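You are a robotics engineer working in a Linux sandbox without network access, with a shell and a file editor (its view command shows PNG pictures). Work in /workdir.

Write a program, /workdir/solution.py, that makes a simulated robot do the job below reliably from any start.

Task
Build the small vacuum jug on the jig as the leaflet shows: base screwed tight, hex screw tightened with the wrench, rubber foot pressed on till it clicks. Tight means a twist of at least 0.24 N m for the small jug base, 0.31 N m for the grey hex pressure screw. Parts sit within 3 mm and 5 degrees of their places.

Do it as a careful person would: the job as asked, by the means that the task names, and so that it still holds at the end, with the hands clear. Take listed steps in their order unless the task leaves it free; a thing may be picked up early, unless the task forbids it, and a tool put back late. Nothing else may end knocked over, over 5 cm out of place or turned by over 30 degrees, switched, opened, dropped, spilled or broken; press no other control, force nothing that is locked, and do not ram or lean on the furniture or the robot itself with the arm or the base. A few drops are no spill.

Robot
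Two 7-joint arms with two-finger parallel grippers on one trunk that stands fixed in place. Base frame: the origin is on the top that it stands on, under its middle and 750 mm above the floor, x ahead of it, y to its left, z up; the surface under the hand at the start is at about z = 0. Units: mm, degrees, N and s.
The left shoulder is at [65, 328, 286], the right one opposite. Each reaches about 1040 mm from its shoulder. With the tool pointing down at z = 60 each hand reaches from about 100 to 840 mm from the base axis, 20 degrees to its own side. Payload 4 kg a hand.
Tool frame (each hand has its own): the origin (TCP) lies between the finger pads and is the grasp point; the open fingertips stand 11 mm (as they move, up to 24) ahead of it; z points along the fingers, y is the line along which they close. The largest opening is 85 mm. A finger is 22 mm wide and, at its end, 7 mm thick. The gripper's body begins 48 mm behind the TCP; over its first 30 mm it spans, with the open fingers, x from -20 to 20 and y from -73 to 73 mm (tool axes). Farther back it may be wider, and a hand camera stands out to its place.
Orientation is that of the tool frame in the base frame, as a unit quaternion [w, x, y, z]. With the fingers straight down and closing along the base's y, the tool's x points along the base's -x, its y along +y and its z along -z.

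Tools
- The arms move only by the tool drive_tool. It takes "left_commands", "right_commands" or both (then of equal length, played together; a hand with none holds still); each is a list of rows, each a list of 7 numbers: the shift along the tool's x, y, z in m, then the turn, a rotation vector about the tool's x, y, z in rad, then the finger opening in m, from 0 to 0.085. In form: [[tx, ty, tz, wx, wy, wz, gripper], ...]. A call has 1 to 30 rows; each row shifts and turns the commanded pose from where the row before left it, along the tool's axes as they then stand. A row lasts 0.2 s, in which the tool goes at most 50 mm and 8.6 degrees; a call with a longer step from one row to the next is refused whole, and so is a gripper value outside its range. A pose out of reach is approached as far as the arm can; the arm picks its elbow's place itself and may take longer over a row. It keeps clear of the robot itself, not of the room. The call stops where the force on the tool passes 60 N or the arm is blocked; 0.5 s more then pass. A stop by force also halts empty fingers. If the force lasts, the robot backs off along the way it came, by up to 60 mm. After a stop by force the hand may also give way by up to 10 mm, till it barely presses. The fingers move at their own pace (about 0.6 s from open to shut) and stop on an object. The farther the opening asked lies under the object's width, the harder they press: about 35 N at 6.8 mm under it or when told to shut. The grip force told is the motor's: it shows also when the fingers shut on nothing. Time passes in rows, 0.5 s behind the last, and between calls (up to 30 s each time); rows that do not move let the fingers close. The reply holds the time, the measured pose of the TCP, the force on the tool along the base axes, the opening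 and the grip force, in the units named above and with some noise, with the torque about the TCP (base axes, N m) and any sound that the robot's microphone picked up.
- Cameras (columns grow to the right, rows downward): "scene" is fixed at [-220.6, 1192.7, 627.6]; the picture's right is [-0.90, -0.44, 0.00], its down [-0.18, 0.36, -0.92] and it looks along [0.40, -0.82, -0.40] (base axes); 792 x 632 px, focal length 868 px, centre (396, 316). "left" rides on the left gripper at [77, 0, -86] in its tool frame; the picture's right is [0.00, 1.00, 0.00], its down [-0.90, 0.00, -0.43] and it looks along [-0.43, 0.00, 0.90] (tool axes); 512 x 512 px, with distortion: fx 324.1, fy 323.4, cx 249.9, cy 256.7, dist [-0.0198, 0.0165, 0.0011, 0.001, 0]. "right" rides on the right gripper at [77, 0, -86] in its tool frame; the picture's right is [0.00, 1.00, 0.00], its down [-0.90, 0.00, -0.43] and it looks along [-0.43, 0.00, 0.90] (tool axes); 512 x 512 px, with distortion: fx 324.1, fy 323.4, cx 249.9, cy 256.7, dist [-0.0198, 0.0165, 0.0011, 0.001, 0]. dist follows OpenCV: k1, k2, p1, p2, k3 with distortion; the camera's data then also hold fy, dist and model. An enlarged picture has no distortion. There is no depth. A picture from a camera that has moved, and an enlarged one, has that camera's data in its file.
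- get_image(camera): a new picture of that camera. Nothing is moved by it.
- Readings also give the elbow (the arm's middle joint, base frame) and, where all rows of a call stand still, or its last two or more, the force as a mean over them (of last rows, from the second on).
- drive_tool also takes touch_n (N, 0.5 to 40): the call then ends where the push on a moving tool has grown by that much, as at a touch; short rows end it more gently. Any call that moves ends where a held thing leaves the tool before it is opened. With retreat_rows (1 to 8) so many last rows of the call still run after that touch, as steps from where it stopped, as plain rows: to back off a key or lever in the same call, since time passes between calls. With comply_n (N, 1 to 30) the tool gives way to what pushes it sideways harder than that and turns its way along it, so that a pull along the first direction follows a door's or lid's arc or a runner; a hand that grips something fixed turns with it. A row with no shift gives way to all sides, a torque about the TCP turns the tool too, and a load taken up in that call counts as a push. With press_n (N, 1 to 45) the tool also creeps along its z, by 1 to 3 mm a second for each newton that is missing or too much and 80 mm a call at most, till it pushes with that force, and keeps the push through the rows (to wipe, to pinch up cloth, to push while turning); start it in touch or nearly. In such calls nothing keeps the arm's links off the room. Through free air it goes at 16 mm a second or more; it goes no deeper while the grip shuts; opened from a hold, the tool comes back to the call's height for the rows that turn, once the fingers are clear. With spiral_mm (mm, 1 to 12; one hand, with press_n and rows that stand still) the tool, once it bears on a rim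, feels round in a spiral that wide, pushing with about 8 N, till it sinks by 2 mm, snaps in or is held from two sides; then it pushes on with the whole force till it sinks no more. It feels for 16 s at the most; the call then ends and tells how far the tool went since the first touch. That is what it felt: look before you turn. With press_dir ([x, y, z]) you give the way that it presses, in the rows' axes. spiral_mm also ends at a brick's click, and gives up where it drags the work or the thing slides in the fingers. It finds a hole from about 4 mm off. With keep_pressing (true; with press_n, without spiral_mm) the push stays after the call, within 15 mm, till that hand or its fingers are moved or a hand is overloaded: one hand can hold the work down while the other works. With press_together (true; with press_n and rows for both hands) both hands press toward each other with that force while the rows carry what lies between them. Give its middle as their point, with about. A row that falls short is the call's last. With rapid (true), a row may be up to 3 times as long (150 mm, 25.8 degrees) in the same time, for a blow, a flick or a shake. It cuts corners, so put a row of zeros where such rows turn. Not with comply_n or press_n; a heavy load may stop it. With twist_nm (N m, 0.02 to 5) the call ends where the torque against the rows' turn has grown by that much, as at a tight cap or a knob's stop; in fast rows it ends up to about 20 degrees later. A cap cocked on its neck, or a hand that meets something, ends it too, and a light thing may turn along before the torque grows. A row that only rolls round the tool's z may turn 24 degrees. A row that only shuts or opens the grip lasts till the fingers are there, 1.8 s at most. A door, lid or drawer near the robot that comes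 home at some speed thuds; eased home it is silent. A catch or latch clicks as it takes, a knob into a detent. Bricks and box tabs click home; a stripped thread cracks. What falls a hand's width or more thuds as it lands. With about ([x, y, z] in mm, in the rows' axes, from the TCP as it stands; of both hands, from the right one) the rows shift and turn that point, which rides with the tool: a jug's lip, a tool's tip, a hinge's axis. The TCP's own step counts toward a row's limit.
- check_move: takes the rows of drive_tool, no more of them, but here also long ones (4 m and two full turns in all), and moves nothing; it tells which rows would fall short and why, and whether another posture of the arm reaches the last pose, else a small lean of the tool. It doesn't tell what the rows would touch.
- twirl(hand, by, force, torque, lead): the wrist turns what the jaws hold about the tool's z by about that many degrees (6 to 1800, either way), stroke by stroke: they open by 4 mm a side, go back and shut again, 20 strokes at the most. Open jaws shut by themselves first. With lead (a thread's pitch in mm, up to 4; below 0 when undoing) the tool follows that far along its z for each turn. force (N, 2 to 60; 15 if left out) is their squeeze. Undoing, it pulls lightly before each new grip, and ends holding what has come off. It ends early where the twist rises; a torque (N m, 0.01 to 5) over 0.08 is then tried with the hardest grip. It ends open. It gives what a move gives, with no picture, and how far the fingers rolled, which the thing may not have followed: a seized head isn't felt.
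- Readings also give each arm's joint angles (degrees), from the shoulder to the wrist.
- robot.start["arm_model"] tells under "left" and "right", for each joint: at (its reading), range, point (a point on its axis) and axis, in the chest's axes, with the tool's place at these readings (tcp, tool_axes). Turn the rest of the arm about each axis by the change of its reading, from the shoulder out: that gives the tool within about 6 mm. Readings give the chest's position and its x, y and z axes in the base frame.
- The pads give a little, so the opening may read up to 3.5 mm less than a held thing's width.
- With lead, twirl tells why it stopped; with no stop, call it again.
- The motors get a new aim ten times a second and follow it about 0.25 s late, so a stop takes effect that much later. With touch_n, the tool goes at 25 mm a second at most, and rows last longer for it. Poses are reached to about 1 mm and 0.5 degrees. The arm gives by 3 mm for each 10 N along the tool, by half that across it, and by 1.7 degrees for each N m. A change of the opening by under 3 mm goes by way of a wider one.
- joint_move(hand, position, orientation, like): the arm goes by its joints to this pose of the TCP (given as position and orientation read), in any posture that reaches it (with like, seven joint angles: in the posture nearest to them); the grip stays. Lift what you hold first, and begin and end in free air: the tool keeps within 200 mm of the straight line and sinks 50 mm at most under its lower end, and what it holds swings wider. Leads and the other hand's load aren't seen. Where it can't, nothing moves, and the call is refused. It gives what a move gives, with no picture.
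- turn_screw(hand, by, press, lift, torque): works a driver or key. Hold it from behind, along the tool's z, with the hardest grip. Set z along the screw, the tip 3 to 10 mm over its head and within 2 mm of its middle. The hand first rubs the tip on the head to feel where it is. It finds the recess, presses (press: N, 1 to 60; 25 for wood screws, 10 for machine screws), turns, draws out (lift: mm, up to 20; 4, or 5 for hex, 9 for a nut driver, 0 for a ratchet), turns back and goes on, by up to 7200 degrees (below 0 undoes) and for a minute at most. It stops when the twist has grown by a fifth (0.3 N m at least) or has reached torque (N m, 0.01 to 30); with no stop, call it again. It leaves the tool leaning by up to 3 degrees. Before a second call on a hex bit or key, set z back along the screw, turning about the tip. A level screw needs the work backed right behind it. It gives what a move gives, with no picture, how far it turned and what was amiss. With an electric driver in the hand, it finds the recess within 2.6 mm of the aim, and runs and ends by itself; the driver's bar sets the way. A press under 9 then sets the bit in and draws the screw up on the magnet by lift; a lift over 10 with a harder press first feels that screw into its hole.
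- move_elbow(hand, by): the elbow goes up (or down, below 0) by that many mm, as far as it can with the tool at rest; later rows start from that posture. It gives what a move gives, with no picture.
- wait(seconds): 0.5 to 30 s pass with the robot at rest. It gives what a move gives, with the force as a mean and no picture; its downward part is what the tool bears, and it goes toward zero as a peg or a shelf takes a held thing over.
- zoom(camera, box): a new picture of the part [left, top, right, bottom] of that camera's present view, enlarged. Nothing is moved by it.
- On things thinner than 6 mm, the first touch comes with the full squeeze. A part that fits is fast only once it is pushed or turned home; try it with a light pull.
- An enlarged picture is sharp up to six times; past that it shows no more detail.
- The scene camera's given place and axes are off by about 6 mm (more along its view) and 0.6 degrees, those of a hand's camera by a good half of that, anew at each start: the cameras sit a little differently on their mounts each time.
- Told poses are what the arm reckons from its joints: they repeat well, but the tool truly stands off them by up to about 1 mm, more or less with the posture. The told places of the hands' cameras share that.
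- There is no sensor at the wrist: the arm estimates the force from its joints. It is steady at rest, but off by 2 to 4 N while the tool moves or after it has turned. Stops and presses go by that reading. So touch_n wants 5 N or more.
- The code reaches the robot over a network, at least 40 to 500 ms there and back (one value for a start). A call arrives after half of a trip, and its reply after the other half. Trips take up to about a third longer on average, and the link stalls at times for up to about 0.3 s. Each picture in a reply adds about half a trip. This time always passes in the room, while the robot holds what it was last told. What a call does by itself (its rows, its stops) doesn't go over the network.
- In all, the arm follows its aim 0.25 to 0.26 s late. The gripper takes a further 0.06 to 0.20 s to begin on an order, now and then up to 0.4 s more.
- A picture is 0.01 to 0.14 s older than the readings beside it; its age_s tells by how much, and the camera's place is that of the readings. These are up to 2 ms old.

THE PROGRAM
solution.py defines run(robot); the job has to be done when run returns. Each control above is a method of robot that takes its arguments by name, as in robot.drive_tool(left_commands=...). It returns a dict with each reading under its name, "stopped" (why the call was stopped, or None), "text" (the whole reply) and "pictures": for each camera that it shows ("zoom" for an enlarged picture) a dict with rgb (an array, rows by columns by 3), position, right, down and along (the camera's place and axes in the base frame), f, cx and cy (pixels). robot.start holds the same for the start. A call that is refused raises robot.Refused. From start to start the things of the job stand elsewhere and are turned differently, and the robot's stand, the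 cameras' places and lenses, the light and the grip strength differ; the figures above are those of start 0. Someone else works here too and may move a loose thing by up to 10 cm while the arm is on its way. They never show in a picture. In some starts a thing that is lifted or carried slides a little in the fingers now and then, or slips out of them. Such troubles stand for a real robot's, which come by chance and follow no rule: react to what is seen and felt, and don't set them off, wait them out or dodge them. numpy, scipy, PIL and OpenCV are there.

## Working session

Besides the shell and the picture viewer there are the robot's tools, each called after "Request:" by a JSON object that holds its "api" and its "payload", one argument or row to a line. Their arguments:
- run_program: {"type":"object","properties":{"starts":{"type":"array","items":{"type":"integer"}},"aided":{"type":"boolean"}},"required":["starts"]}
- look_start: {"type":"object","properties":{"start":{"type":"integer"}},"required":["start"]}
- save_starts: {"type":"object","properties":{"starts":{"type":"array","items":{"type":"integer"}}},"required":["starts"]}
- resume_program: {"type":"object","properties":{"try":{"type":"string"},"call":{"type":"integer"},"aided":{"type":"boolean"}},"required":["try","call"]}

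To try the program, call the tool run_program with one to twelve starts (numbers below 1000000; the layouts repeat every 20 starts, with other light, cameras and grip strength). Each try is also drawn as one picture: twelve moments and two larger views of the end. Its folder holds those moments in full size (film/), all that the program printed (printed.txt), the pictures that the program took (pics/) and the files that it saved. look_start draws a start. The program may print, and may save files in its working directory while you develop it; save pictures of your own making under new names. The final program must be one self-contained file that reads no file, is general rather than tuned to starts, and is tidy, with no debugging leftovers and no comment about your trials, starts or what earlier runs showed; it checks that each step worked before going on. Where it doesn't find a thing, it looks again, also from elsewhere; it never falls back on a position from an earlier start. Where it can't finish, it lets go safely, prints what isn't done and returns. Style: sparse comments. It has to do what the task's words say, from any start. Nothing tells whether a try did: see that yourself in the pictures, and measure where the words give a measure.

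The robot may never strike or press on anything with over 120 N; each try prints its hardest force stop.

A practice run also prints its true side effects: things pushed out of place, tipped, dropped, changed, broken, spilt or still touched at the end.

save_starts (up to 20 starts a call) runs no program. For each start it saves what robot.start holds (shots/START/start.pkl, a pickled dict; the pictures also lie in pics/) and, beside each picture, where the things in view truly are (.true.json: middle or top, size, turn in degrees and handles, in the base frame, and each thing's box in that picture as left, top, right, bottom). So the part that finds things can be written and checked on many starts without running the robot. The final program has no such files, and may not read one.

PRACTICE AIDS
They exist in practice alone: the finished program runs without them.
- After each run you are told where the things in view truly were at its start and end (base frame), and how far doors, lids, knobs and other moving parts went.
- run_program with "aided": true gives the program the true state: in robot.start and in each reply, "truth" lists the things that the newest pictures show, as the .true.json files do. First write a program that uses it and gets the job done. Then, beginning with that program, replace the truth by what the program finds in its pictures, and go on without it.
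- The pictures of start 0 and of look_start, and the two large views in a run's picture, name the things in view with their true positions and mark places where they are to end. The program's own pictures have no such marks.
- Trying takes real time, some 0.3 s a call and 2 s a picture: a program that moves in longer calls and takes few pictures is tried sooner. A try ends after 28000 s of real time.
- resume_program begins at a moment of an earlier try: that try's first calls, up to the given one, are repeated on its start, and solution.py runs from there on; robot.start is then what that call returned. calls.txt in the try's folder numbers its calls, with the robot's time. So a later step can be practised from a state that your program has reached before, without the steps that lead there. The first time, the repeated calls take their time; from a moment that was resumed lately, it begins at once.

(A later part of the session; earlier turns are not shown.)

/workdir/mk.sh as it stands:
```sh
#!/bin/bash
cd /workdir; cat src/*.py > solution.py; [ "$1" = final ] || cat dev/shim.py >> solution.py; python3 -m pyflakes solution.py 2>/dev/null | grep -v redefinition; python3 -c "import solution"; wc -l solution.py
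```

```bash
cd /workdir && cat src/d_arm.py
```

```text
# Arms

UPPER_ARM, FOREARM, HAND = 420.8, 314.4, 309.7
WIDE_OPEN = 85
CAMERA = shift(77, 0, -86) @ turn(y=-25.5) @ turn(z=90)
ROBOT = np.vstack([lathe((62, 900), (25, 900)) + shoulder * [1, 1, 0] for shoulder in SHOULDERS.values()]
                  + [hoop(52, 45), lattice(range(-115, 70, 10), (-30, 0, 30), [110])]
                  + [hoop(22, z, 12) + [10 - 0.23 * z, 0, 0] for z in range(150, 800, 50)])


class Trouble(Exception):
    """A step did not work out and may be tried again."""


class Blocked(Trouble):
    """The hand or its fingers did not get where they were sent."""


class Lost(Trouble):
    """The held thing has left the fingers."""


def pointing(yaw, lean=0.0):
    """The tool turned downward; a positive lean lowers its camera's side."""
    return turn(z=yaw) @ turn(y=180 - lean)


def clearance(tool, opening, obstacles):
    """The gap between the hand, taken as spheres, and obstacle points that each stand for a column."""
    tip, half = fingertip(opening), opening / 2
    finger = np.array([[-6, half + 3, tip - 5, 5], [6, half + 3, tip - 5, 5], [0, half + 4, tip - 24, 12],
                       [0, half + 12, tip - 48, 17], [0, 32 + half / 2, -63, 21]])
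    body = np.array([[0, 0, -80, 27], [0, 0, -115, 46], [0, 0, -170, 48], [0, 0, -235, 50], [0, 0, -HAND, 65],
                     [78, 0, -98, 26], [60, 0, -160, 40]])
    spheres = np.vstack([finger, finger * [1, -1, 1, 1], body])
    centres = placed(tool, spheres[:, :3])
    apart = centres[:, None] - obstacles
    apart[..., 2] = np.maximum(apart[..., 2], 0)
    over_bench = centres[-len(body):, 2] - body[:, 3]
    return min((norm(apart, axis=2).min(1, initial=1e3) - spheres[:, 3]).min(), over_bench.min())


class Arm:
    def __init__(self, robot, side):
        self.robot, self.side = robot, side
        self.shoulder = SHOULDERS[side]
        self.outward = 1 if side == "left" else -1
        self.lens = robot.start["pictures"][side]
        self.mount = np.zeros(6)
        self.jig = None
        self.jaws = WIDE_OPEN
        self.load_width = None
        self.heard = ""
        self.note(robot.start)

    def note(self, reply):
        self.tool = shift(*reply[f"{self.side}_position"])
        self.tool[:3, :3] = Rotation.from_quat(np.roll(reply[f"{self.side}_orientation"], -1)).as_matrix()
        self.opening = reply[f"{self.side}_opening"]
        self.twist = reply[f"{self.side}_moment"][2]
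        self.joints = reply[f"{self.side}_joint angles"]
        self.heard += "".join(line for line in reply["text"].splitlines() if line.startswith("heard"))

    def facing(self, point):
        """The tool's yaw over a point at which the wrist is in the middle of its roll."""
        return heading(point - self.shoulder) + 180

    def posture(self, tool):
        wrist = placed(tool, [0, 0, -HAND]) - self.shoulder
        bend = np.arccos(np.clip((wrist @ wrist - UPPER_ARM ** 2 - FOREARM ** 2) / (2 * UPPER_ARM * FOREARM), -1, 1))
        rise = np.arctan2(norm(wrist[:2]), wrist[2]) - np.arctan2(np.sin(bend), UPPER_ARM / FOREARM + np.cos(bend))
        rise, bend = np.degrees([rise, bend])
        rest = inv(turn(z=heading(wrist)) @ turn(y=rise + bend)) @ tool @ turn(z=180)
        swivel, pitch, roll = Rotation.from_matrix(rest[:3, :3]).as_euler("ZYZ", degrees=True)
        return [-self.outward * heading(wrist), rise, 0.0, bend, self.outward * swivel, pitch, self.outward * roll]

    def polar(self, tool):
        """The wrist's bearing and distance from the shoulder, and the tool's height, roll and lean."""
        wrist = placed(tool, [0, 0, -HAND]) - self.shoulder
        roll = wrap(yaw_of(tool) - heading(wrist) - 180)
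        return np.array([heading(wrist), norm(wrist[:2]), tool[2, 3], roll, -np.degrees(np.arcsin(tool[2, 0]))])

    def from_polar(self, bearing, distance, height, roll=0.0, lean=0.0):
        tool = pointing(bearing + 180 + roll, lean)
        x, y, _ = self.shoulder + placed(turn(z=bearing), [distance, 0, 0]) + HAND * tool[:3, 2]
        return shift(x, y, height) @ tool

    def strain(self, tool):
        """How awkward a pose is for the arm; infinite if out of its reach."""
        bearing, distance, _, roll, lean = self.polar(tool)
        _, _, _, bend, swivel, pitch, _ = self.posture(tool)
        if not (28 < bend < 141 and pitch < 112 and abs(swivel) < 110 and abs(roll) < 130
                and distance > 130 and abs(bearing) < 115 and tool[2, 2] < -0.55):
            return np.inf
        return ((distance - 380) / 150) ** 2 + (roll / 80) ** 4 + abs(lean) / 8

    def drive(self, path, pace=40.0, spin=8.0, **options):
        """Goes through the poses, by at most pace and spin a row; tells whether something stopped it."""
        rows, at = [], self.tool
        for goal in path:
            step = step_between(at, goal)
            count = int(max(norm(step[:3]) / pace, norm(step[3:]) / spin)) + 1
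            for _ in range(count):
                row = step_between(np.eye(4), inv(at) @ nudged(at, step / count))
                rows.append(np.r_[row[:3] / 1000, np.radians(row[3:]), self.jaws / 1000].tolist())
                at = nudged(at, step / count)
        for first in range(0, len(rows), 30):
            reply = self.robot.drive_tool(**{f"{self.side}_commands": rows[first:first + 30]}, **options)
            self.note(reply)
            if self.load_width and self.opening < self.load_width - 6:
                self.load_width = None
                raise Lost("a part slipped out of the fingers")
            if reply["stopped"]:
                return True
        return False

    def reach(self, goal, path=(), **options):
        """Like drive, but corrects what is left over and insists on arriving."""
        stopped = self.drive([*path, goal], **options)
        if not stopped and norm(step_between(self.tool, goal)) > 1.5:
            self.drive([goal], **options)
        if norm(step_between(self.tool, goal)) > 4:
            raise Blocked(f"the {self.side} hand did not get where it was sent")

    def rise(self, height, **options):
        if self.tool[2, 3] < height - 2:
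            self.drive([shift(z=height - self.tool[2, 3]) @ self.tool], **options)

    def travel(self, goal, height):
        """Goes up to the height, swings about the shoulder and comes down on the goal."""
        self.rise(height)
        start, end = self.polar(self.tool), self.polar(goal)
        end[2] = max(end[2], height)
        span = abs(end - start)
        count = int(max(np.hypot(span[0] * 9, norm(span[1:3])) / 36, (span[0] + span[3] + span[4]) / 7.5)) + 2
        self.reach(goal, [self.from_polar(*point) for point in np.linspace(start, end, count)[1:]])

    def roll_to(self, goal):
        self.drive([self.tool @ turn(z=part * (self.polar(self.tool)[3] - self.polar(goal)[3])) for part in (0.5, 1)],
                   spin=23)

    def set_jaws(self, opening):
        self.jaws = float(np.clip(opening, 0, WIDE_OPEN))
        self.note(self.robot.drive_tool(**{f"{self.side}_commands": [[0.0] * 6 + [self.jaws / 1000]]}))

    def close_on(self, width):
        self.set_jaws(width - 10)
        if abs(self.opening - width) > 2.5:
            self.set_jaws(width + 16)
            raise Blocked("the fingers did not close on the part")
        self.load_width = width

    def let_go(self):
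        self.load_width = None
        self.set_jaws(self.jaws + 22)

    def steady_twist(self):
        readings = []
        for _ in range(3):
            self.note(self.robot.wait(seconds=1.0))
            readings.append(self.twist)
        return np.mean(readings)

    def look(self, point=None, radius=None):
        """The camera's whole view, or the part of it around a point."""
        half, middle = 256, np.array([256, 256])
        if point is not None:
            seen = placed(inv(self.tool @ CAMERA), point)
            half = int(np.clip(self.lens["f"] * radius / seen[2], 60, 256))
            middle = self.lens["f"] * seen[:2] / seen[2] + [self.lens["cx"], self.lens["cy"]]
        middle = np.clip(middle, half, 512 - half).astype(int)
        reply = self.robot.zoom(camera=self.side, box=np.r_[middle - half, middle + half].tolist())
        return View(reply["pictures"]["zoom"], self.mount, self.tool, self.opening)

    def lookout(self, bearing, distance=256, height=390):
        return self.from_polar(self.outward * bearing, distance, height, lean=-10)

    def unfold(self):
        """Brings the arm from any high pose to its parking place, elbow up."""
        bearing, distance, _, roll, lean = self.polar(self.tool)
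        self.drive([self.from_polar(bearing, min(distance, 340), 400, roll, lean)])
        goal = self.lookout(30)
        quaternion = np.roll(Rotation.from_matrix(goal[:3, :3]).as_quat(), 1)
        try:
            self.note(self.robot.joint_move(hand=self.side, position=origin(goal).tolist(),
                                            orientation=quaternion.tolist(), like=np.array(self.posture(goal)).tolist()))
        except self.robot.Refused:
            self.travel(goal, 390)

    def park(self):
        if norm(step_between(self.tool, self.lookout(30))) > 10:
            self.travel(self.lookout(30), 280)
            if abs(self.joints[2]) > 25:
                self.unfold()

    def sweep(self, bearings=(-72, -38, -4, 30), **stand):
        self.jaws, views = WIDE_OPEN, []
        for bearing in bearings:
            self.travel(self.lookout(bearing, **stand), 300)
            views.append(self.look())
        return views
```

```bash
cd /workdir && sed -n 1,420p src/e_job.py
```

```text
# The job

@dataclass
class Part:
    width: float  # between the pads
    hold: float  # height of the fingertips over its bottom
    height: float
    radius: float
    entry: float  # height of its bottom where it meets the jug
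    seat: float  # height of its bottom once it is set down
    slack: float  # if it stops more than this over its seat, it has caught on something
    mate: str = None  # the part that it is centred on
    feel: tuple = None  # opening and height at which the fingertips can rest on it
    pitch: float = 0.0
    thread: float = 0.0  # how far it sinks when screwed home
    tight: float = 0.0  # N m


PARTS = {
    "shell": Part(71.5, 79, 106, 64, 124, 10, 5),
    "ring": Part(42.9, -3, 6, 22, 127, 120.5, 2),
    "liner": Part(56.5, 90, 132, 29, 124, 29, 5, feel=(22, 125)),
    "cushion": Part(42.9, 2, 15, 22, 161, 152, 3, feel=(8, 15.5)),
    "base": Part(51.5, 55, 75, 36, 167, 112, 2.2, "shell", feel=(42, 75.5), pitch=3, thread=6, tight=0.24),
    "screw": Part(27.3, 12.5, 22, 16, 181, 171, 2.2, "base", feel=(6, 22.5), pitch=2, thread=4.4),
    "wrench": Part(36.2, 32, 72, 35, 192, 175.5, 5, "screw", tight=0.31),
    "foot": Part(58, 2, 22, 29, 189, 174, 3, "base", feel=(20, 22.2)),
}
PECKS = lattice(*[np.linspace(-3, 3, 25)] * 2)


def grasp(name, pose, yaw, lean=0.0):
    """The tool's pose for holding a part."""
    part = PARTS[name]
    tip = fingertip(part.width)
    if pose[2, 2] < 0.5:
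        return shift(*placed(pose, [0, 0, 103 if lean else 70])) @ pointing(yaw, lean) @ shift(z=8 - tip)
    slant = np.sin(np.radians(lean))
    hold = max(part.hold, 1.5 - pose[2, 3]) + 11 * abs(slant) * (1 - abs(slant))
    return shift(*placed(pose, [0, 0, hold])) @ pointing(yaw, lean) @ shift(-11 * slant, 0, -tip)


def grasps(name, pose):
    if pose[2, 2] < 0.5:
        choices = [(0, -45), (0, -38), (0, 0), (180, 0)]
    else:
        turns = {"shell": [a + b for a in (-90, 90) for b in range(-40, 41, 10)], "screw": range(0, 360, 60),
                 "wrench": (0, 180)}.get(name, range(0, 360, 15))
        choices = product(turns, (0, 10, 20, -10, -20) if name == "wrench" else (0, 10, 20, 28, 35, -15))
    return [grasp(name, pose, yaw_of(pose) + yaw, lean) for yaw, lean in choices]


class Job:
    def __init__(self, robot):
        self.setbacks = (Trouble, robot.Refused)
        self.arms = [Arm(robot, side) for side in SHOULDERS]
        self.things, self.homes, self.mistakes, self.blocked = {}, {}, [], []
        self.clutter = np.zeros((0, 3))
        self.skyline = 135
        self.held = self.grip = None

    def use(self, arm):
        if arm is not self.arm:
            self.arm.park()
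        self.arm = arm
        return arm

    # Finding things

    def survey(self):
        self.things.clear()
        for arm in self.arms:
            arm.unfold()
        sweeps = [self.use(arm).sweep() for arm in self.arms]
        views = sum(sweeps, [])
        if not self.spot("jig", views):
            self.search("jig")
        for arm, sweep in zip(self.arms[::-1], sweeps[::-1]):
            self.measure_jig(self.use(arm), sweep)
        self.clutter = clutter(views)
        for name in ("cushion", "base", "shell", "foot", "screw", "ring", "wrench", "liner"):
            self.spot(name, views)
        for name in set(self.things) - {"ring"}:
            body = cv2.convexHull(self.body(name)[:, :2].astype(np.float32))
            self.clutter = self.clutter[[cv2.pointPolygonTest(body, (x, y), True) < -12 for x, y, _ in self.clutter]]

    def measure_jig(self, arm, sweep):
        post, views = origin(self.things["jig"]), list(sweep)
        for roll, height, back in ((-110, 300, 30), (-35, 215, 45), (35, 300, 10), (110, 215, 45)):
            arm.travel(shift(*post[:2], height) @ pointing(arm.facing(post) + roll) @ shift(-back), 215)
            views.append(arm.look(post + [0, 0, 30], 105))
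        arm.mount, arm.jig = calibrate(views, self.things["jig"])
        self.things["jig"] = arm.jig

    def spot(self, name, views):
        """Finds a thing in the views, anywhere that nothing else is known to stand."""
        free = np.ones((len(BENCH_X), len(BENCH_Y)), np.uint8)
        taken = [self.body(other) for other in self.things if other != name]
        taken += [point + lattice((-7, 7), (-7, 7), [0]) for point in self.clutter if point[2] > 80]
        for points in taken:
            cells = (points[:, 1::-1] - [BENCH_Y[0], BENCH_X[0]]) / 4
            cv2.fillConvexPoly(free, cv2.convexHull(cells.round().astype(np.int32)), 0)
        best = SHAPES[name].least
        for score, pose in candidates(views, name, BENCH[free.ravel() > 0]):
            score *= 0.7 ** sum(other == name and norm(place - origin(pose)) < 25 for other, place in self.mistakes)
            if score > best:
                best, self.things[name] = score, pose
        return name in self.things

    def search(self, name):
        """Looks for a thing around where it was last, then over the whole bench from other places."""
        last = self.things.pop(name, None)
        if last is not None:
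            arm, views = self.arm, []
            away = origin(last) - arm.shoulder
            distance = np.clip(norm(away[:2]), 240, 560)
            arm.jaws = WIDE_OPEN
            for side, roll in ((-90, -30), (0, 0), (90, 30)):
                arm.travel(arm.from_polar(heading(away) + np.degrees(side / distance), distance, 330, roll), 300)
                views.append(arm.look())
            if self.spot(name, views):
                return
        views = []
        for stand in ({"distance": 290}, {"bearings": (-85, -55, -20, 15, 50), "distance": 180, "height": 430}):
            for arm in self.arms:
                views += self.use(arm).sweep(**stand)
            if self.spot(name, views):
                return
        raise Trouble(f"the {name} is nowhere to be seen")

    def sight(self, name, reach=6, doubt=0, least=0.17):
        """Measures a thing from close by; tells whether it is still where it was thought to be."""
        part, pose = PARTS[name], self.things[name]
        view = self.arm.look(placed(pose, [0, 0, 0.65 * part.height]), max(part.radius, 0.5 * part.height) + 15)
        pose, score = refit([view], name, pose, reach, doubt)
        if score > least:
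            self.things[name] = pose
        return score > least

    def body(self, name):
        return placed(self.things[name], np.vstack(SHAPES[name].solids + SHAPES[name].rims))

    def obstacles(self, name):
        points = np.vstack([ROBOT, self.clutter] + [self.body(other) for other in self.things if other != name])
        points = points[np.argsort(-points[:, 2])]
        return points[np.unique((points[:, :2] / 4).round(), axis=0, return_index=True)[1]]

    # Picking up and carrying

    def cost(self, arm, name, pose, tool, obstacles):
        """How awkward and how tight it is to hold a part at a pose. What a raised part rests on is no obstacle."""
        part = PARTS[name]
        aloft = shift(z=self.skyline + part.hold + 45 - tool[2, 3]) @ tool
        strain = (arm.strain(tool) + arm.strain(aloft)) / 2
        if strain == np.inf:
            return strain
        apart = norm(obstacles[:, :2] - origin(pose)[:2], axis=1)
        near = obstacles[(apart < 400) & (apart > (60 if pose[2, 3] * pose[2, 2] > 5 else 0))]
        return strain + (max(14 - clearance(tool, min(part.width + 14, WIDE_OPEN), near), 0) / 3) ** 2

    def plan(self, name, pose, targets, obstacles, limit=np.inf):
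        """The cost, arm, grip (the part's pose in the tool) and target that are easiest together."""
        picks = []
        for arm, tool in product(self.arms, grasps(name, pose)):
            failures = sum(arm is other and norm(step_between(tool, tried)) < 25 for other, tried in self.blocked)
            picks.append((self.cost(arm, name, pose, tool, obstacles) + 20 * failures, arm, tool))
        best = limit, None, None, None
        for cost, arm, tool in sorted(picks, key=lambda pick: pick[0]):
            for target in targets(arm) if cost < best[0] else []:
                total = cost + self.cost(arm, name, target, target @ inv(pose) @ tool, obstacles)
                if total < best[0]:
                    best = total, arm, inv(tool) @ pose, target
        return best

    def pick(self, name, targets):
        """Takes a part from wherever it has got to; returns the target chosen for it."""
        part = PARTS[name]
        for _ in range(8):
            if name not in self.things:
                self.search(name)
            pose, obstacles = self.things[name], self.obstacles(name)
            cost, *choice = self.plan(name, pose, targets, obstacles)
            detour = self.stopover(name, targets, obstacles, cost - 15) if cost > 25 else None
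            arm, self.grip, target = detour or choice
            if arm is None:
                del self.things[name]
                self.mistakes.append((name, origin(pose)))
                raise Trouble(f"the {name} is out of reach")
            tool = pose @ inv(self.grip)
            self.use(arm).jaws = WIDE_OPEN
            try:
                arm.travel(shift(z=part.height - part.hold + 45) @ tool, self.skyline + 55)
                if not self.sight(name):
                    self.mistakes.append((name, origin(pose)))
                    self.search(name)
                elif norm(step_between(pose, self.things[name])) < 6:
                    self.take(name)
            except Blocked:
                self.blocked.append((arm, tool))
                self.mistakes.append((name, origin(pose)))
                if not self.over_jig(pose):
                    self.search(name)
            if self.held and not detour:
                return target
            if self.held:
                self.set_down(target)
        raise Trouble(f"the {name} could not be picked up")

    def stopover(self, name, targets, obstacles, limit):
        """Plans to move a part to a free spot first, where it can be taken with a better grip."""
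        pose = self.things[name]
        if self.plan(name, pose, lambda arm: [pose], obstacles)[0] > 2 * limit:
            return None
        rest = LYING if pose[2, 2] < 0.5 else np.eye(4)
        places = lattice(range(200, 530, 40), range(-520, 600, 40))
        room = np.array([norm(obstacles[:, :2] - place, axis=1).min() for place in places])
        spots = [shift(*place) @ turn(z=yaw) @ rest for place in places[room > (125 if name == "wrench" else 85)]
                 for yaw in range(0, 360, 30)]
        spots.sort(key=lambda spot: norm(origin(spot) - origin(pose)))
        handy = list(islice((spot for spot in spots if self.plan(name, spot, targets, obstacles, 18)[1]), 24))
        _, *choice = self.plan(name, pose, lambda arm: handy, obstacles, limit)
        return choice if choice[0] else None

    def take(self, name):
        arm, part, pose = self.arm, PARTS[name], self.things[name]
        tool = pose @ inv(self.grip)
        arm.jaws = min(part.width + 14, WIDE_OPEN)
        arm.reach(tool, [shift(z=part.height - part.hold + 8) @ tool], pace=5, touch_n=7)
        arm.close_on(part.width)
        self.held, self.grip = name, inv(arm.tool) @ pose
        self.grip[1, 3] = 0
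        if not self.over_jig(pose) and not (name == "wrench" and name in self.homes):
            self.homes[name] = pose
        arm.rise(arm.tool[2, 3] + 25, pace=7)

    def check_grip(self):
        arm, part = self.arm, PARTS[self.held]
        pose = arm.tool @ self.grip
        view = arm.look(placed(pose, [0, 0, 0.65 * part.height]), max(part.radius + 20, 0.45 * part.height))
        self.grip = inv(arm.tool) @ fit_held(view, self.held, pose, arm.tool)[0]

    def carry(self, pose):
        """Brings the held part to a pose, over everything that stands on the bench."""
        arm = self.arm
        hang = max(arm.tool[2, 3] - (arm.tool @ self.grip)[2, 3], (pose @ inv(self.grip))[2, 3] - pose[2, 3], 30)
        arm.travel(pose @ inv(self.grip), self.skyline + 25 + hang)

    def release(self):
        arm, part = self.arm, PARTS[self.held]
        self.things[self.held], self.held = arm.tool @ self.grip, None
        arm.let_go()
        arm.rise(arm.tool[2, 3] + part.height - part.hold + 20, pace=15)

    def set_down(self, pose):
        name = self.held
        self.carry(shift(z=35) @ pose)
        for pace in (2.5, 1):
            self.arm.drive([shift(z=-12) @ pose @ inv(self.grip)], pace=pace, touch_n=5)
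        self.release()
        self.things[name] = pose

    # Work on the jig

    def over_jig(self, pose):
        return norm((origin(pose) - origin(self.things["jig"]))[:2]) < 20

    def seats(self, name, arm):
        """The poses in which an arm may set a part on the jig."""
        period = {"shell": 360, "wrench": 60}.get(name, 20)
        yaw = yaw_of(self.things["screw"] if name == "wrench" else arm.jig)
        return [shift(*origin(arm.jig)[:2], PARTS[name].seat) @ turn(z=yaw + k) for k in range(0, 360, period)]

    def aim(self, target):
        """Holds the part beside the jug, looks at both and returns the target centred on the mating part."""
        name, part = self.held, PARTS[self.held]
        aside = [0, 0, 0] if part.mate is None else [35, 50, 0] if name == "wrench" else [part.radius + 25, 0, 0]
        aside = placed(turn(z=yaw_of(target @ inv(self.grip))), aside)
        self.carry(shift(*aside[:2], part.entry - part.seat + 30) @ target)
        self.check_grip()
        if part.mate is None or not self.sight(part.mate, 3):
            return target
        spin = wrap(yaw_of(self.things["screw"]) - yaw_of(target), 60) if name == "wrench" else 0
        return nudged(target, [*(origin(self.things[part.mate]) - origin(target))[:2], 0, 0, 0, spin])

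    def lower(self, target):
        """Feels the held part down onto its seat, trying the likeliest spot nearby wherever it catches."""
        arm, part = self.arm, PARTS[self.held]
        seated = target @ inv(self.grip)
        gap = (arm.tool @ self.grip)[2, 3] - part.seat - 5
        odds = np.exp(-0.4 * norm(PECKS, axis=1) ** 2)
        arm.reach(shift(z=gap + 5) @ seated, pace=15)
        for _ in range(10):
            goal = shift(*PECKS[odds.argmax()]) @ seated
            arm.drive([shift(z=gap + 3) @ goal], pace=5)
            if not (gap > 25 and arm.drive([shift(z=20) @ goal], pace=4, touch_n=6)):
                arm.drive([shift(z=0 if self.held == "ring" else -12) @ goal], pace=1.5, touch_n=5)
            *touched, gap = origin(arm.tool @ self.grip) - origin(target)
            if gap < part.slack:
                return True
            odds *= 0.05 + 0.95 * ramp(norm(PECKS - touched, axis=1), 0.4, 1.1)
            arm.drive([shift(z=5) @ arm.tool], pace=5)
        return False

    def hangs_on_post(self, name):
        post = origin(self.arm.jig)
        view = self.arm.look(post + [0, 0, 90], 45)
        return max(refit([view], name, shift(*post[:2], z), 2)[1] for z in range(55, 126, 5)) > 0.21

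    def seen_in_place(self, name):
        """Looks down on the jug, from several sides if need be."""
        arm, part, post = self.arm, PARTS[name], origin(self.arm.jig)
        self.things[name] = shift(*post[:2], part.seat) @ turn(z=yaw_of(self.things[name]))
        height = max(self.skyline, part.seat + part.height) + 50
        arm.jaws = WIDE_OPEN
        for roll in (np.clip(arm.polar(arm.tool)[3], -100, 100), 60, -60):
            arm.travel(shift(*post[:2], height) @ pointing(arm.facing(post) + roll) @ shift(-55), height)
            if name == "ring":
                return not self.hangs_on_post(name)
            if self.sight(name, 3, 30 if SHAPES[name].period else 0, least=0.12):
                return True
        return False

    def feel_height(self, name):
        """Rests the fingertips on a part on the jig and returns the height of its bottom."""
        arm, pose = self.arm, self.things[name]
        opening, rest = PARTS[name].feel
        top = placed(pose, [0, 0, rest + fingertip(opening)])
        tool = shift(*top) @ pointing(arm.facing(top) + np.clip(arm.polar(arm.tool)[3], -100, 100))
        arm.travel(shift(z=25) @ tool, max(top[2] + 25, self.skyline + 45))
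        arm.set_jaws(opening)
        for _ in range(2):
            if arm.tool[2, 3] > top[2] + 1.5:
                arm.drive([shift(z=-9) @ tool], pace=1.5, touch_n=5)
        return pose[2, 3] + arm.tool[2, 3] - top[2]

    def put_on(self, name):
        part = PARTS[name]
        target = self.pick(name, partial(self.seats, name))
        try:
            if not any(self.lower(self.aim(target)) for _ in range(2)):
                raise Trouble(f"the {name} does not go into its place")
            self.release()
        except Lost:
            if not self.over_jig(self.arm.tool @ self.grip):
                raise
            self.release()
        if not self.seen_in_place(name):
            raise Trouble(f"the {name} is not to be seen in its place")
        if part.feel:
            self.things[name][2, 3] = self.feel_height(name)
        if abs(self.things[name][2, 3] - part.seat) > part.slack:
            raise Trouble(f"the {name} does not sit at its height")
        if name != "wrench":
            self.skyline = max(self.skyline, part.seat + part.height)

    def stroke(self, name):
        """Takes a fresh grip and turns a part clockwise; returns the twist that it ended with."""
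        arm, part, pose = self.arm, PARTS[name], self.things[name]
        period, yaw = SHAPES[name].period, arm.facing(origin(pose)) + 120
        spare = (yaw - yaw_of(pose)) % period if period else 0
        tool = grasp(name, pose, yaw - spare)
        above = shift(z=part.height - part.hold + 12) @ tool
        arm.rise(above[2, 3], pace=20)
        arm.jaws = part.width + 14
        arm.roll_to(tool)
        arm.reach(tool, [above], pace=5, touch_n=7)
        arm.close_on(part.width)
        idle, lean_in = arm.twist, 1.2 if part.pitch else 0
        angles = np.linspace(0, 240 - spare, int((240 - spare) / 7) + 2)[1:]
        if arm.drive([nudged(tool, [0, 0, -lean_in - part.pitch * angle / 360, 0, 0, -angle]) for angle in angles],
                     twist_nm=0.5):
            # The arm slackens after a stop, so the twist is built up again in small steps.
            for _ in range(8):
                if arm.twist - idle < part.tight + 0.3:
                    arm.drive([arm.tool @ turn(z=2)])
        turned = wrap(yaw_of(tool) - yaw_of(arm.tool) - 120) + 120
        self.things[name] = nudged(pose, [0, 0, -part.pitch * turned / 360, 0, 0, -turned])
        self.things[name][2, 3] = max(self.things[name][2, 3], part.seat - part.thread)
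        loaded = arm.steady_twist()
        arm.let_go()
        twist = loaded - arm.steady_twist()
        arm.rise(above[2, 3] + 20, pace=20)
        if period and not self.sight(name, 2, period // 2):
            raise Trouble(f"the {name} is out of sight")
        return twist

    def tighten(self, name):
        """Turns till two strokes have ended with enough twist, as a single reading may be too high."""
        firm = 0
        for _ in range(12):
            firm += self.stroke(name) > PARTS[name].tight + 0.07
            if firm == 2:
                return
        raise Trouble(f"turning the {name} meets too little resistance")

    def check_home(self, name):
        part = PARTS[name]
        self.things[name][2, 3] = part.seat - part.thread
        if self.feel_height(name) > part.seat - part.thread + 2:
            raise Trouble(f"the {name} is tight before it is home")

    # The leaflet's steps

    def screw_base(self):
        self.tighten("base")
        self.check_home("base")

    def return_wrench(self):
        home = self.homes["wrench"]
        self.set_down(self.pick("wrench", lambda arm: [home]))
        if not self.sight("wrench"):
            raise Trouble("the wrench does not stand in its place")

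    def press_foot(self):
        arm = self.arm
        for force in (20, 35):
            self.feel_height("foot")
            arm.drive([arm.tool] * 8, press_n=force)
            arm.rise(arm.tool[2, 3] + 25, pace=10)
```

```bash
cd /workdir && sed -n 421,900p src/e_job.py; cat dev/shim.py
```

```text
            if "snap" in arm.heard:
                return
        raise Trouble("the foot does not click")

    def steps(self):
        return [("finding the jig", self.survey),
                ("shell on the jig", partial(self.put_on, "shell")),
                ("seal ring in the shell", partial(self.put_on, "ring")),
                ("liner in the shell", partial(self.put_on, "liner")),
                ("cushion on the liner", partial(self.put_on, "cushion")),
                ("base on the shell", partial(self.put_on, "base")),
                ("base screwed tight", self.screw_base),
                ("screw in the base", partial(self.put_on, "screw")),
                ("screw started", partial(self.stroke, "screw")),
                ("wrench on the screw", partial(self.put_on, "wrench")),
                ("screw tightened", partial(self.tighten, "wrench")),
                ("wrench put back", self.return_wrench),
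                ("screw checked", partial(self.check_home, "screw")),
                ("foot on the base", partial(self.put_on, "foot")),
                ("foot pressed home", self.press_foot)]

    def free_hand(self):
        """Puts a held part back, or finds out where a lost one went."""
        name = self.held
        if name and self.arm.load_width:
            with suppress(Lost):
                self.set_down(self.homes[name])
        if self.held:
            self.release()
            self.search(name)

    def insist(self, step):
        for _ in range(3):
            try:
                return step()
            except self.setbacks as setback:
                print(f"Trying again: {setback}.")
                self.free_hand()
        return step()

    def build(self):
        steps = self.steps()
        try:
            while steps:
                self.insist(steps[0][1])
                steps.pop(0)
            print("The jug is built.")
        except self.setbacks as setback:
            print(f"Stopped: {setback}. Not done: {', '.join(label for label, _ in steps)}.")
        with suppress(*self.setbacks):
            self.free_hand()
        with suppress(*self.setbacks):
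            self.arm.park()


def run(robot):
    Job(robot).build()


# ---- dev shim
import pickle as _pk, json as _js, traceback as _tb, time as _tm
np.set_printoptions(suppress=True,precision=1,linewidth=200,floatmode='fixed')
_N={'small jug shell':'shell','small seal ring':'ring','small glass liner':'liner','red rubber cushion':'cushion','small jug base':'base','grey hex pressure screw':'screw','grey rubber foot':'foot','bench socket wrench':'wrench'}
class _G: tw=[];strokes=[];pecks={};rel={};pos={};T={};T0={};log=[];zooms=0;recs=[];calls=0;t=0;depth=0;job=None;last=None;notes=[]
def _log(*a): _G.log.append(f"[{_G.calls} {_G.t:.0f}s] "+' '*_G.depth+' '.join(str(x) for x in a))
def _true(n):
    t=_G.T.get(n)
    return f"T{n[:3]}{[int(c) for c in t['centre']]} y{t['yaw']:.0f} t{t['tilt']} z{t['foot_top_z'][0]:.0f}" if t else ''
def _p(T): return f"{origin(T)} y{yaw_of(T):.1f}"
class _Robot:
    def __init__(s,r): s.r=r;s.start=r.start;s.Refused=r.Refused;s.see(r.start)
    def see(s,rep):
        if 'truth' in rep:
            for t in (rep['truth']['things'] if isinstance(rep['truth'],dict) else rep['truth']):
                _G.T[_N.get(t['name'],t['name'])]=t;_G.T0.setdefault(t['name'],t)
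        _G.t=rep.get('time',_G.t)
        j=_G.job
        if 'truth' in rep and j:
            for t in (rep['truth']['things'] if isinstance(rep['truth'],dict) else rep['truth']):
                n=_N.get(t['name'],t['name']);c=np.array(t['centre'],float)
                if n==j.held:
                    if j.arm.side+'_position' in rep:
                        T=shift(*rep[j.arm.side+'_position']);T[:3,:3]=Rotation.from_quat(np.roll(rep[j.arm.side+'_orientation'],-1)).as_matrix()
                        rel=np.r_[placed(inv(T),c),t['tilt']]
                        if n in _G.rel and norm((rel-_G.rel[n])[:3])>2.4:_log('SLIDE',n,rel-_G.rel[n],'tool',origin(T));_G.notes.append(f'slide {n} {(rel-_G.rel[n]).round().astype(int)}');_G.rel[n]=rel
                        _G.rel.setdefault(n,rel)
                    _G.pos.pop(n,None)
                else:
                    _G.rel.pop(n,None)
                    if n in _G.pos and norm(c-_G.pos[n])>4 and c[2]<75 and not j.arm.load_width:_log('MOVED',n,c-_G.pos[n],_true(n),'tool',origin(j.arm.tool));_G.notes.append(f'moved {n} {norm(c-_G.pos[n]):.0f}')
                    _G.pos[n]=c
    def __getattr__(s,n):
        def f(**k):
            _G.calls+=1
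            rep=getattr(s.r,n)(**k);s.see(rep);_G.zooms+=n=='zoom'
            known=('position','orientation','wrist_force','moment','opening','grip_force','joint angles','elbow','chest','time:','joints allow','mean force')
            if n=='wait':_G.tw.append(rep[_G.job.arm.side+'_moment'][2])
            if n!='zoom':
                _G.last=rep
                ex=[l.split('; the commanded')[0][:200].replace('the force on the tool changed by as much as was asked','touch').replace('the torque grew by the amount asked','twist').replace('stopped in row ','r').replace(' (left hand)','').replace(' (right hand)','') for l in rep['text'].split('\n') if not any(q in l.split(':')[0]+':' for q in known)]
                if ex and _G.job:
                    h=_G.job.arm.side;_log('!',ex,rep[h+'_position'],'F',rep[h+'_wrist_force'],'Mz',rep[h+'_moment'][2],'op',rep[h+'_opening'])
            return rep
        return f
def _wrap(cls,name,after=None):
    f=getattr(cls,name)
    def g(s,*a,**k):
        _G.depth+=1
        try: r=f(s,*a,**k)
        except Trouble as e: _G.depth-=1;_log('EXC',name,a[:1] if a and isinstance(a[0],str) else '',repr(e));raise
        _G.depth-=1
        if after: after(s,r,*a,**k)
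        return r
    setattr(cls,name,g)
def _rec(kind,s,n,before,after): _G.recs.append(dict(kind=kind,name=n,zoom=_G.zooms-1,mount=s.arm.mount,opening=s.arm.opening,side=s.arm.side,tool=s.arm.tool,before=before,after=after,true=_G.T.get(n)))
_em=edge_match
def edge_match(*a):
    r=_em(*a);_G.fit=r;return r
_sight=Job.sight
def _s(s,n,*a,**k):
    b=s.things[n].copy();r=_sight(s,n,*a,**k);_rec('sight',s,n,b,_G.fit);_log('sight',n,r,f'{_G.fit[1]:.2f}',_p(_G.fit[0]),'d',step_between(b,_G.fit[0])[[0,1,2,5]],_true(n),'z#',_G.zooms-1);return r
Job.sight=_s
_cg=Job.check_grip
def _c(s,*a,**k):
    n=s.held;b=s.arm.tool@s.grip;_G.fits=[];r=_cg(s,*a,**k);_rec('hand',s,n,b,(s.arm.tool@s.grip,max(q[1] for q in _G.fits)));R=turn(z=-yaw_of(s.arm.tool))[:3,:3]
    f=lambda p:np.r_[R@step_between(b,p)[:3],(R@step_between(b,p)[3:])[1:]]
    _log('inhand',n,_p(b),[int(100*q[1]) for q in _G.fits],'used',f(s.arm.tool@s.grip),_true(n),'z#',_G.zooms-1);return r
_ft=fit;_G.fits=[]
def fit(*a):
    r=_ft(*a);_G.fits.append(r);return r
Job.check_grip=_c
_wrap(Job,'measure_jig',lambda s,r,a,*b:_log('jig',a.side,_p(a.jig),a.mount.round(2).tolist()))
_wrap(Job,'spot',lambda s,r,n,*a:_log('spot',n,_p(s.things[n]) if n in s.things else None,[round(float(c[0]),2) for c in _G.cand[:3]],_true(n)))
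_wrap(Job,'plan',lambda s,r,n,p,*a:p is s.things[n] and (_log('plan',n,f'{r[0]:.1f}',r[1].side,'pick',r[1].polar(s.things[n]@inv(r[2])),'place',r[1].polar(r[3]@inv(r[2]))) if r[1] else _log('plan',n,None)))
_wrap(Job,'stopover',lambda s,r,n,*a:r and _G.notes.append('stopover '+n))
_wrap(Job,'free_hand',lambda s,r:_log('freed'))
_wrap(Job,'pick',lambda s,r,n,*a,**k:_log('picked',n,'op',s.arm.opening,'gf',_G.last[s.arm.side+'_grip_force'],np.array(s.arm.joints).round().astype(int)))
_wrap(Job,'lower',lambda s,r,t,*a,**k:_log('lowered',s.held,r,origin(s.arm.tool@s.grip)-origin(t),_true(s.held)))
_wrap(Job,'stroke',lambda s,r,n,*a,**k:_G.strokes.append(n[0]+str(int(100*r))) or _log('stroke',n,np.round(r,2).tolist(),_G.tw[-6:],_true(n),_true('screw') if n=='wrench' else ''))
_wrap(Job,'feel_height',lambda s,r,n,*a:_log('top',n,round(r,1),_true(n)))
_wrap(Job,'search',lambda s,r,n,*a:_G.notes.append('search '+n))
for _n in ('reach','close_on','drive'): _wrap(Arm,_n)
_cd=candidates
def candidates(*a):
    _G.cand=_cd(*a);return _G.cand
_ji=Job.__init__
def _init(s,r): _ji(s,r);_G.job=s
Job.__init__=_init
_run=run
def run(robot):
    t0=_tm.process_time()
    try: _run(_Robot(robot))
    except Exception: _log(_tb.format_exc());print(_tb.format_exc()[-400:])
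    open('log.txt','w').write('\n'.join(_G.log)+'\n');_pk.dump(_G.recs,open('recs.pkl','wb'))
    if _G.T0:_js.dump(_G.T0,open('truth.json','w'))
    _js.dump([a.mount.tolist() for a in _G.job.arms],open('mounts.json','w'))
    print('cpu',round(_tm.process_time()-t0),_G.notes,*_G.strokes)
```

```bash
cd /workdir && ./mk.sh final && cat dev/e_drop.py dev/mock.py dev/h.py dev/ed.py
```

```text
1082 solution.py

def _run(robot):
    job=Job(robot);job.survey();rng=np.random.default_rng(int(job.arms[0].mount[0]*1e6)%9999);out=[]
    def snap(n,tilt):
        arm=job.arm;arm.note(robot.wait(seconds=3));last=job.things[n];z0=_G.zooms;V=[]
        arm.jaws=85
        for side,roll in ((-90,-30),(0,0),(90,30)):
            away=(origin(last) if side<0 else np.array(_G.T[n]['centre']))-arm.shoulder;dist=np.clip(norm(away[:2]),240,520)
            arm.travel(arm.from_polar(np.clip(heading(away)+np.degrees(side/dist),-70,70),dist,330,roll),300);arm.look();V.append(dict(zoom=_G.zooms-1,mount=arm.mount,tool=arm.tool,opening=arm.opening))
        t=_G.T[n];out.append(dict(name=n,views=V,true=t));_pk.dump(out,open('drops.pkl','wb'))
        c=np.array(t['centre'],float);a=np.radians(t['yaw'])
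        res.append(f"{tilt}>t{t['tilt']}z{c[2]:.0f}d{norm((c-origin(last))[:2]):.0f}")
        if n=='shell':c[:2]+=11*np.array([np.cos(a),np.sin(a)])
        job.things[n]=shift(*c[:2],max(c[2]-PARTS[n].height/2,0) if n=='ring' else 0)@turn(z=t['yaw']+90*(n=='shell'))
        return t['tilt']<3 and c[2]>0
    for n in ('liner','shell','wrench','base','foot','screw','cushion','ring'):
        res=[]
        try:
            for tilt in (3,10,30,110):
                if n=='ring' and tilt>50:break
                pose=job.things[n]
                if tilt<50: job.pick(n,lambda arm:[pose])
                else:
                    ob=job.obstacles(n);c,arm,tool=min(((job.cost(a,n,pose,t,ob),a,t) for a in job.arms for t in [grasp(n,pose,a.facing(origin(pose))+r,-40) for r in (-90,-45,0,45,90)]),key=lambda x:x[0])
                    if c>40:break
                    job.use(arm).jaws=85;job.grip=inv(tool)@pose;arm.travel(shift(z=60)@tool,190);job.sight(n);job.take(n)
                arm=job.arm;arm.rise(arm.tool[2,3]+110)
                b,d,h,r,l=arm.polar(arm.tool)
                arm.travel(arm.from_polar(b,max(d,560),h,0,l+tilt) if tilt>50 else arm.tool@turn(y=tilt*(1 if d>400 else -1)),h)
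                job.things[n]=arm.tool@job.grip;job.held=None;arm.load_width=None;arm.jaws=85;arm.rise(arm.tool[2,3]+80)
                if not snap(n,tilt):break
        except (Trouble,robot.Refused) as e:
            res.append('X');job.held=None;job.arm.let_go()
        print(n,*res)
        if n not in job.things:job.things[n]=shift(900,0)
    _G.notes=[]
# kinematic smoke test: python3 dev/mock.py RUN_DIR [fault probability]
exec(open('/workdir/dev/h.py').read())
import random
d=sys.argv[1];P=float(sys.argv[2]) if len(sys.argv)>2 else 0;random.seed(int(sys.argv[3]) if len(sys.argv)>3 else 0)
T=truths(d);S=pickle.load(open('/workdir/shots/0/start.pkl','rb'));VS=survey(d);print('cal',calibrate(VS[:4],tpose('jig',T['jig']))[0]);VS=survey(d)
class R:
    class Refused(Exception):pass
    start=S;n=0
    def __init__(s):
        s.T={};s.op={'left':85,'right':85};s.tw=0
        for h in s.op:s.T[h]=shift(*S[h+'_position'])@pointing(0)@turn(z=0);s.T[h][:3,:3]=Rotation.from_quat(np.roll(S[h+'_orientation'],-1)).as_matrix()
    def rep(s,stop=None,text=''):
        s.n+=1;r={'stopped':stop,'text':text}
        for h in s.op:r.update({h+'_position':origin(s.T[h]).tolist(),h+'_orientation':np.roll(Rotation.from_matrix(s.T[h][:3,:3]).as_quat(),1),h+'_opening':s.op[h],h+'_moment':[0,0,s.tw],h+'_joint angles':[0]*7,h+'_wrist_force':[0,0,0],h+'_grip_force':30})
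        return r
    def wait(s,seconds):return s.rep()
    def joint_move(s,hand,position,orientation,like):
        s.T[hand]=shift(*position);s.T[hand][:3,:3]=Rotation.from_quat(np.roll(orientation,-1)).as_matrix();return s.rep()
    def drive_tool(s,touch_n=None,twist_nm=None,press_n=None,**k):
        (key,rows),=k.items();h=key.split('_')[0];assert 0<len(rows)<=30
        import inspect;st=[f.function for f in inspect.stack(0)[1:4]]
        for r in rows:
            assert norm(r[:3])<=.05 and (norm(r[3:6])<=np.radians(8.6) or norm(r[:5])<1e-6 and abs(r[5])<np.radians(24)) and 0<=r[6]<=.085,r
            s.T[h]=s.T[h]@shift(*np.array(r[:3])*1000)@turn(*np.degrees(r[3:6]))
            if 'close_on' in st:s.op[h]=r[6]*1000+(10 if random.random()>P else 0)
            elif not (job.arm.side==h and job.arm.load_width):s.op[h]=r[6]*1000;s.tw=0
            if job.held and random.random()<P/100:s.op[h]-=10;print('  inject loss',job.held);return s.rep('left')
            if touch_n and 'lower' in st and (s.T[h]@job.grip)[2,3]<PARTS[job.held].seat:return s.rep('touch')
            if touch_n and 'feel_height' in st and r is rows[-7]:return s.rep('touch')
        if twist_nm and random.random()<.5:s.tw=.7;return s.rep('twist')
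        return s.rep(text='heard: snap' if press_n else '')
Arm.look=lambda s,*a:VS[0]
def candidates(v,n,p):return [(.5,tpose(n,T[n]))] if random.random()>P else []
def calibrate(v,j):return np.zeros(6),j
def refit(v,n,p,*a):return p,(.1 if n=='ring' and p[2,3]>50 or random.random()<P else .3)
def fit_held(v,s,p,sp):return (job.arm.tool@job.grip),.3
_cl=clutter(VS)
def clutter(v):return _cl
r=R();job=Job(r);t=time.time();job.build();print(r.n,'calls',round(time.time()-t),'s')
import sys,glob,time,os;sys.path.insert(0,'/workdir/dev');sys.path.insert(0,'/workdir')
from util import load,truths,SH
from mont import mont
import json,pickle
exec(''.join(open(f).read() for f in sorted(glob.glob('/workdir/src/*.py'))))
np.set_printoptions(suppress=True,precision=2,linewidth=170)
CAM=shift(77,0,-86);CAM[:3,:3]=np.array([[0,1,0],[-.9025,0,-.4307],[-.4307,0,.9025]]).T
def view(f,mount=np.zeros(6),opening=85):
    p=load(f);T=shift(*p['position']);T[:3,:3]=np.c_[p['right'],p['down'],p['along']]
    return View(p,mount,T@inv(CAM),opening)
def draw(v,name=None,pose=None,img=None,col=(0,255,255)):
    if img is None: img=(np.power(v.rgb[:,:,::-1]/255.,.6)*255*(0.75+0.25*v.clear[...,None])).astype(np.uint8).copy()
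    if name:
        for u in v.outline(SHAPES[name] if isinstance(name,str) else name,pose)[1]: cv2.circle(img,tuple(int(round(k*16)) for k in u),8,col,-1,cv2.LINE_AA,4)
    return img
def tpose(n,t):
    if n=='liner' and t[3]: return shift(t[0],t[1])@turn(z=-86)@LYING
    return shift(t[0],t[1],34 if n=='ring' else 0)@turn(z=t[2]+(90 if n=='shell' else 0))
def survey(d):
    M=np.array(json.load(open(d+'/mounts.json')))
    return [view(f,M[i//4]) for i,f in enumerate(sorted(glob.glob(d+'/pics/*zoom.png'))[:8])]
def recs(d):
    fs=sorted(glob.glob(d+'/pics/*zoom.png'),key=lambda f:int(os.path.basename(f).split('_')[0]));R=pickle.load(open(d+'/recs.pkl','rb'))
    for r in R:r['file']=fs[r['zoom']];r['dir']=d
    return R
def rview(r): return View(load(r['file']),r['mount'],r['tool'],r['opening'])
def rdraw(r,pose=None):
    v=rview(r);im=draw(v,r['name'],r['after'][0] if pose is None else pose);cv2.putText(im,f"{r['dir'].split('start')[-1]} {r['kind']} {r['zoom']} {r['after'][1]:.2f}",(40,24),0,.8,(255,255,255),2);return im
def sub(f,a,b):
    f={'G':'src/a_geo.py','S':'src/b_shapes.py','V':'src/c_vision.py','A':'src/d_arm.py','J':'src/e_job.py','H':'dev/shim.py'}.get(f,f)
    s=open('/workdir/'+f).read(); assert s.count(a)==1,(f,s.count(a),a); open('/workdir/'+f,'w').write(s.replace(a,b))
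def func(f,name,new):
    """replace a def (function or method) by name"""
    import re
    f='/workdir/'+{'G':'src/a_geo.py','S':'src/b_shapes.py','V':'src/c_vision.py','A':'src/d_arm.py','J':'src/e_job.py'}[f]
    L=open(f).read().split('\n');i,=[k for k,l in enumerate(L) if re.match(r'\s*def '+name+r'\(',l)]
    ind=len(L[i])-len(L[i].lstrip());j=i+1
    while j<len(L) and (not L[j].strip() or len(L[j])-len(L[j].lstrip())>ind):j+=1
    while not L[j-1].strip():j-=1
    if not new.strip():
        while not L[j].strip():j+=1
        L[i:j]=[]
    else: L[i:j]=new.strip('\n').split('\n')
    open(f,'w').write('\n'.join(L))
```

Request:
{"api": "run_program", "payload": {
  "starts": [100,114]
}}

```text
start 100: the program ran to its end; ended at 1044 s after 493 calls; force stops 0; side effects: none; picture: runs/024_start100/film.png
truly, at the start (base frame, mm): small jug shell middle [295.0, 240.0, 53.0], turned 17.0 degrees; small seal ring middle [385.0, 486.0, 37.0], turned -90.0 degrees; small glass liner middle [378.0, 275.0, 29.0], turned -174.0 degrees; red rubber cushion middle [485.0, 370.0, 7.0], turned 145.0 degrees; small jug base middle [294.0, -4.0, 38.0], turned -98.0 degrees; grey hex pressure screw middle [272.0, -88.0, 11.0], turned 160.0 degrees; grey rubber foot middle [398.0, -298.0, 11.0], turned -42.0 degrees; bench socket wrench middle [448.0, -107.0, 36.0], turned -91.0 degrees; leaflet middle [593.0, 79.0, 133.0], turned -89.0 degrees; box of rubber feet middle [645.0, -320.0, 35.0], turned -94.0 degrees; box of cushions middle [655.0, 610.0, 30.0], turned -85.0 degrees
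truly, at the end (base frame, mm): small jug shell middle [324.0, 152.0, 63.0], turned -92.0 degrees; small seal ring middle [324.0, 140.0, 26.0], turned -155.0 degrees; small glass liner middle [324.0, 140.0, 95.0], turned 93.0 degrees; red rubber cushion middle [324.0, 140.0, 159.0], turned 96.0 degrees; small jug base middle [324.0, 140.0, 144.0], turned -82.0 degrees; grey rubber foot middle [324.0, 140.0, 185.0], turned 17.0 degrees
The jug is built.

start 114: the program ran to its end; ended at 968 s after 499 calls; force stops 0; side effects: none; picture: runs/024_start114/film.png
truly, at the start (base frame, mm): small jug shell middle [387.0, 94.0, 53.0], turned 65.0 degrees; small seal ring middle [335.0, 436.0, 37.0], turned -90.0 degrees; small glass liner middle [186.0, 308.0, 66.0], turned -149.0 degrees; red rubber cushion middle [174.0, 221.0, 7.0], turned 153.0 degrees; small jug base middle [223.0, -162.0, 38.0], turned -162.0 degrees; grey hex pressure screw middle [147.0, -206.0, 11.0], turned 97.0 degrees; grey rubber foot middle [287.0, -323.0, 11.0], turned 99.0 degrees; leaflet middle [555.0, 110.0, 133.0], turned -91.0 degrees; bench socket wrench middle [341.0, -89.0, 36.0], turned -107.0 degrees; box of rubber feet middle [595.0, -370.0, 35.0], turned -94.0 degrees; box of cushions middle [605.0, 560.0, 30.0], turned -85.0 degrees
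truly, at the end (base frame, mm): small jug shell middle [275.0, 102.0, 63.0], turned -92.0 degrees; small seal ring middle [274.0, 90.0, 26.0], turned -157.0 degrees; small jug base middle [274.0, 91.0, 144.0], turned -143.0 degrees; grey rubber foot middle [274.0, 91.0, 185.0], turned 119.0 degrees
The jug is built.
```

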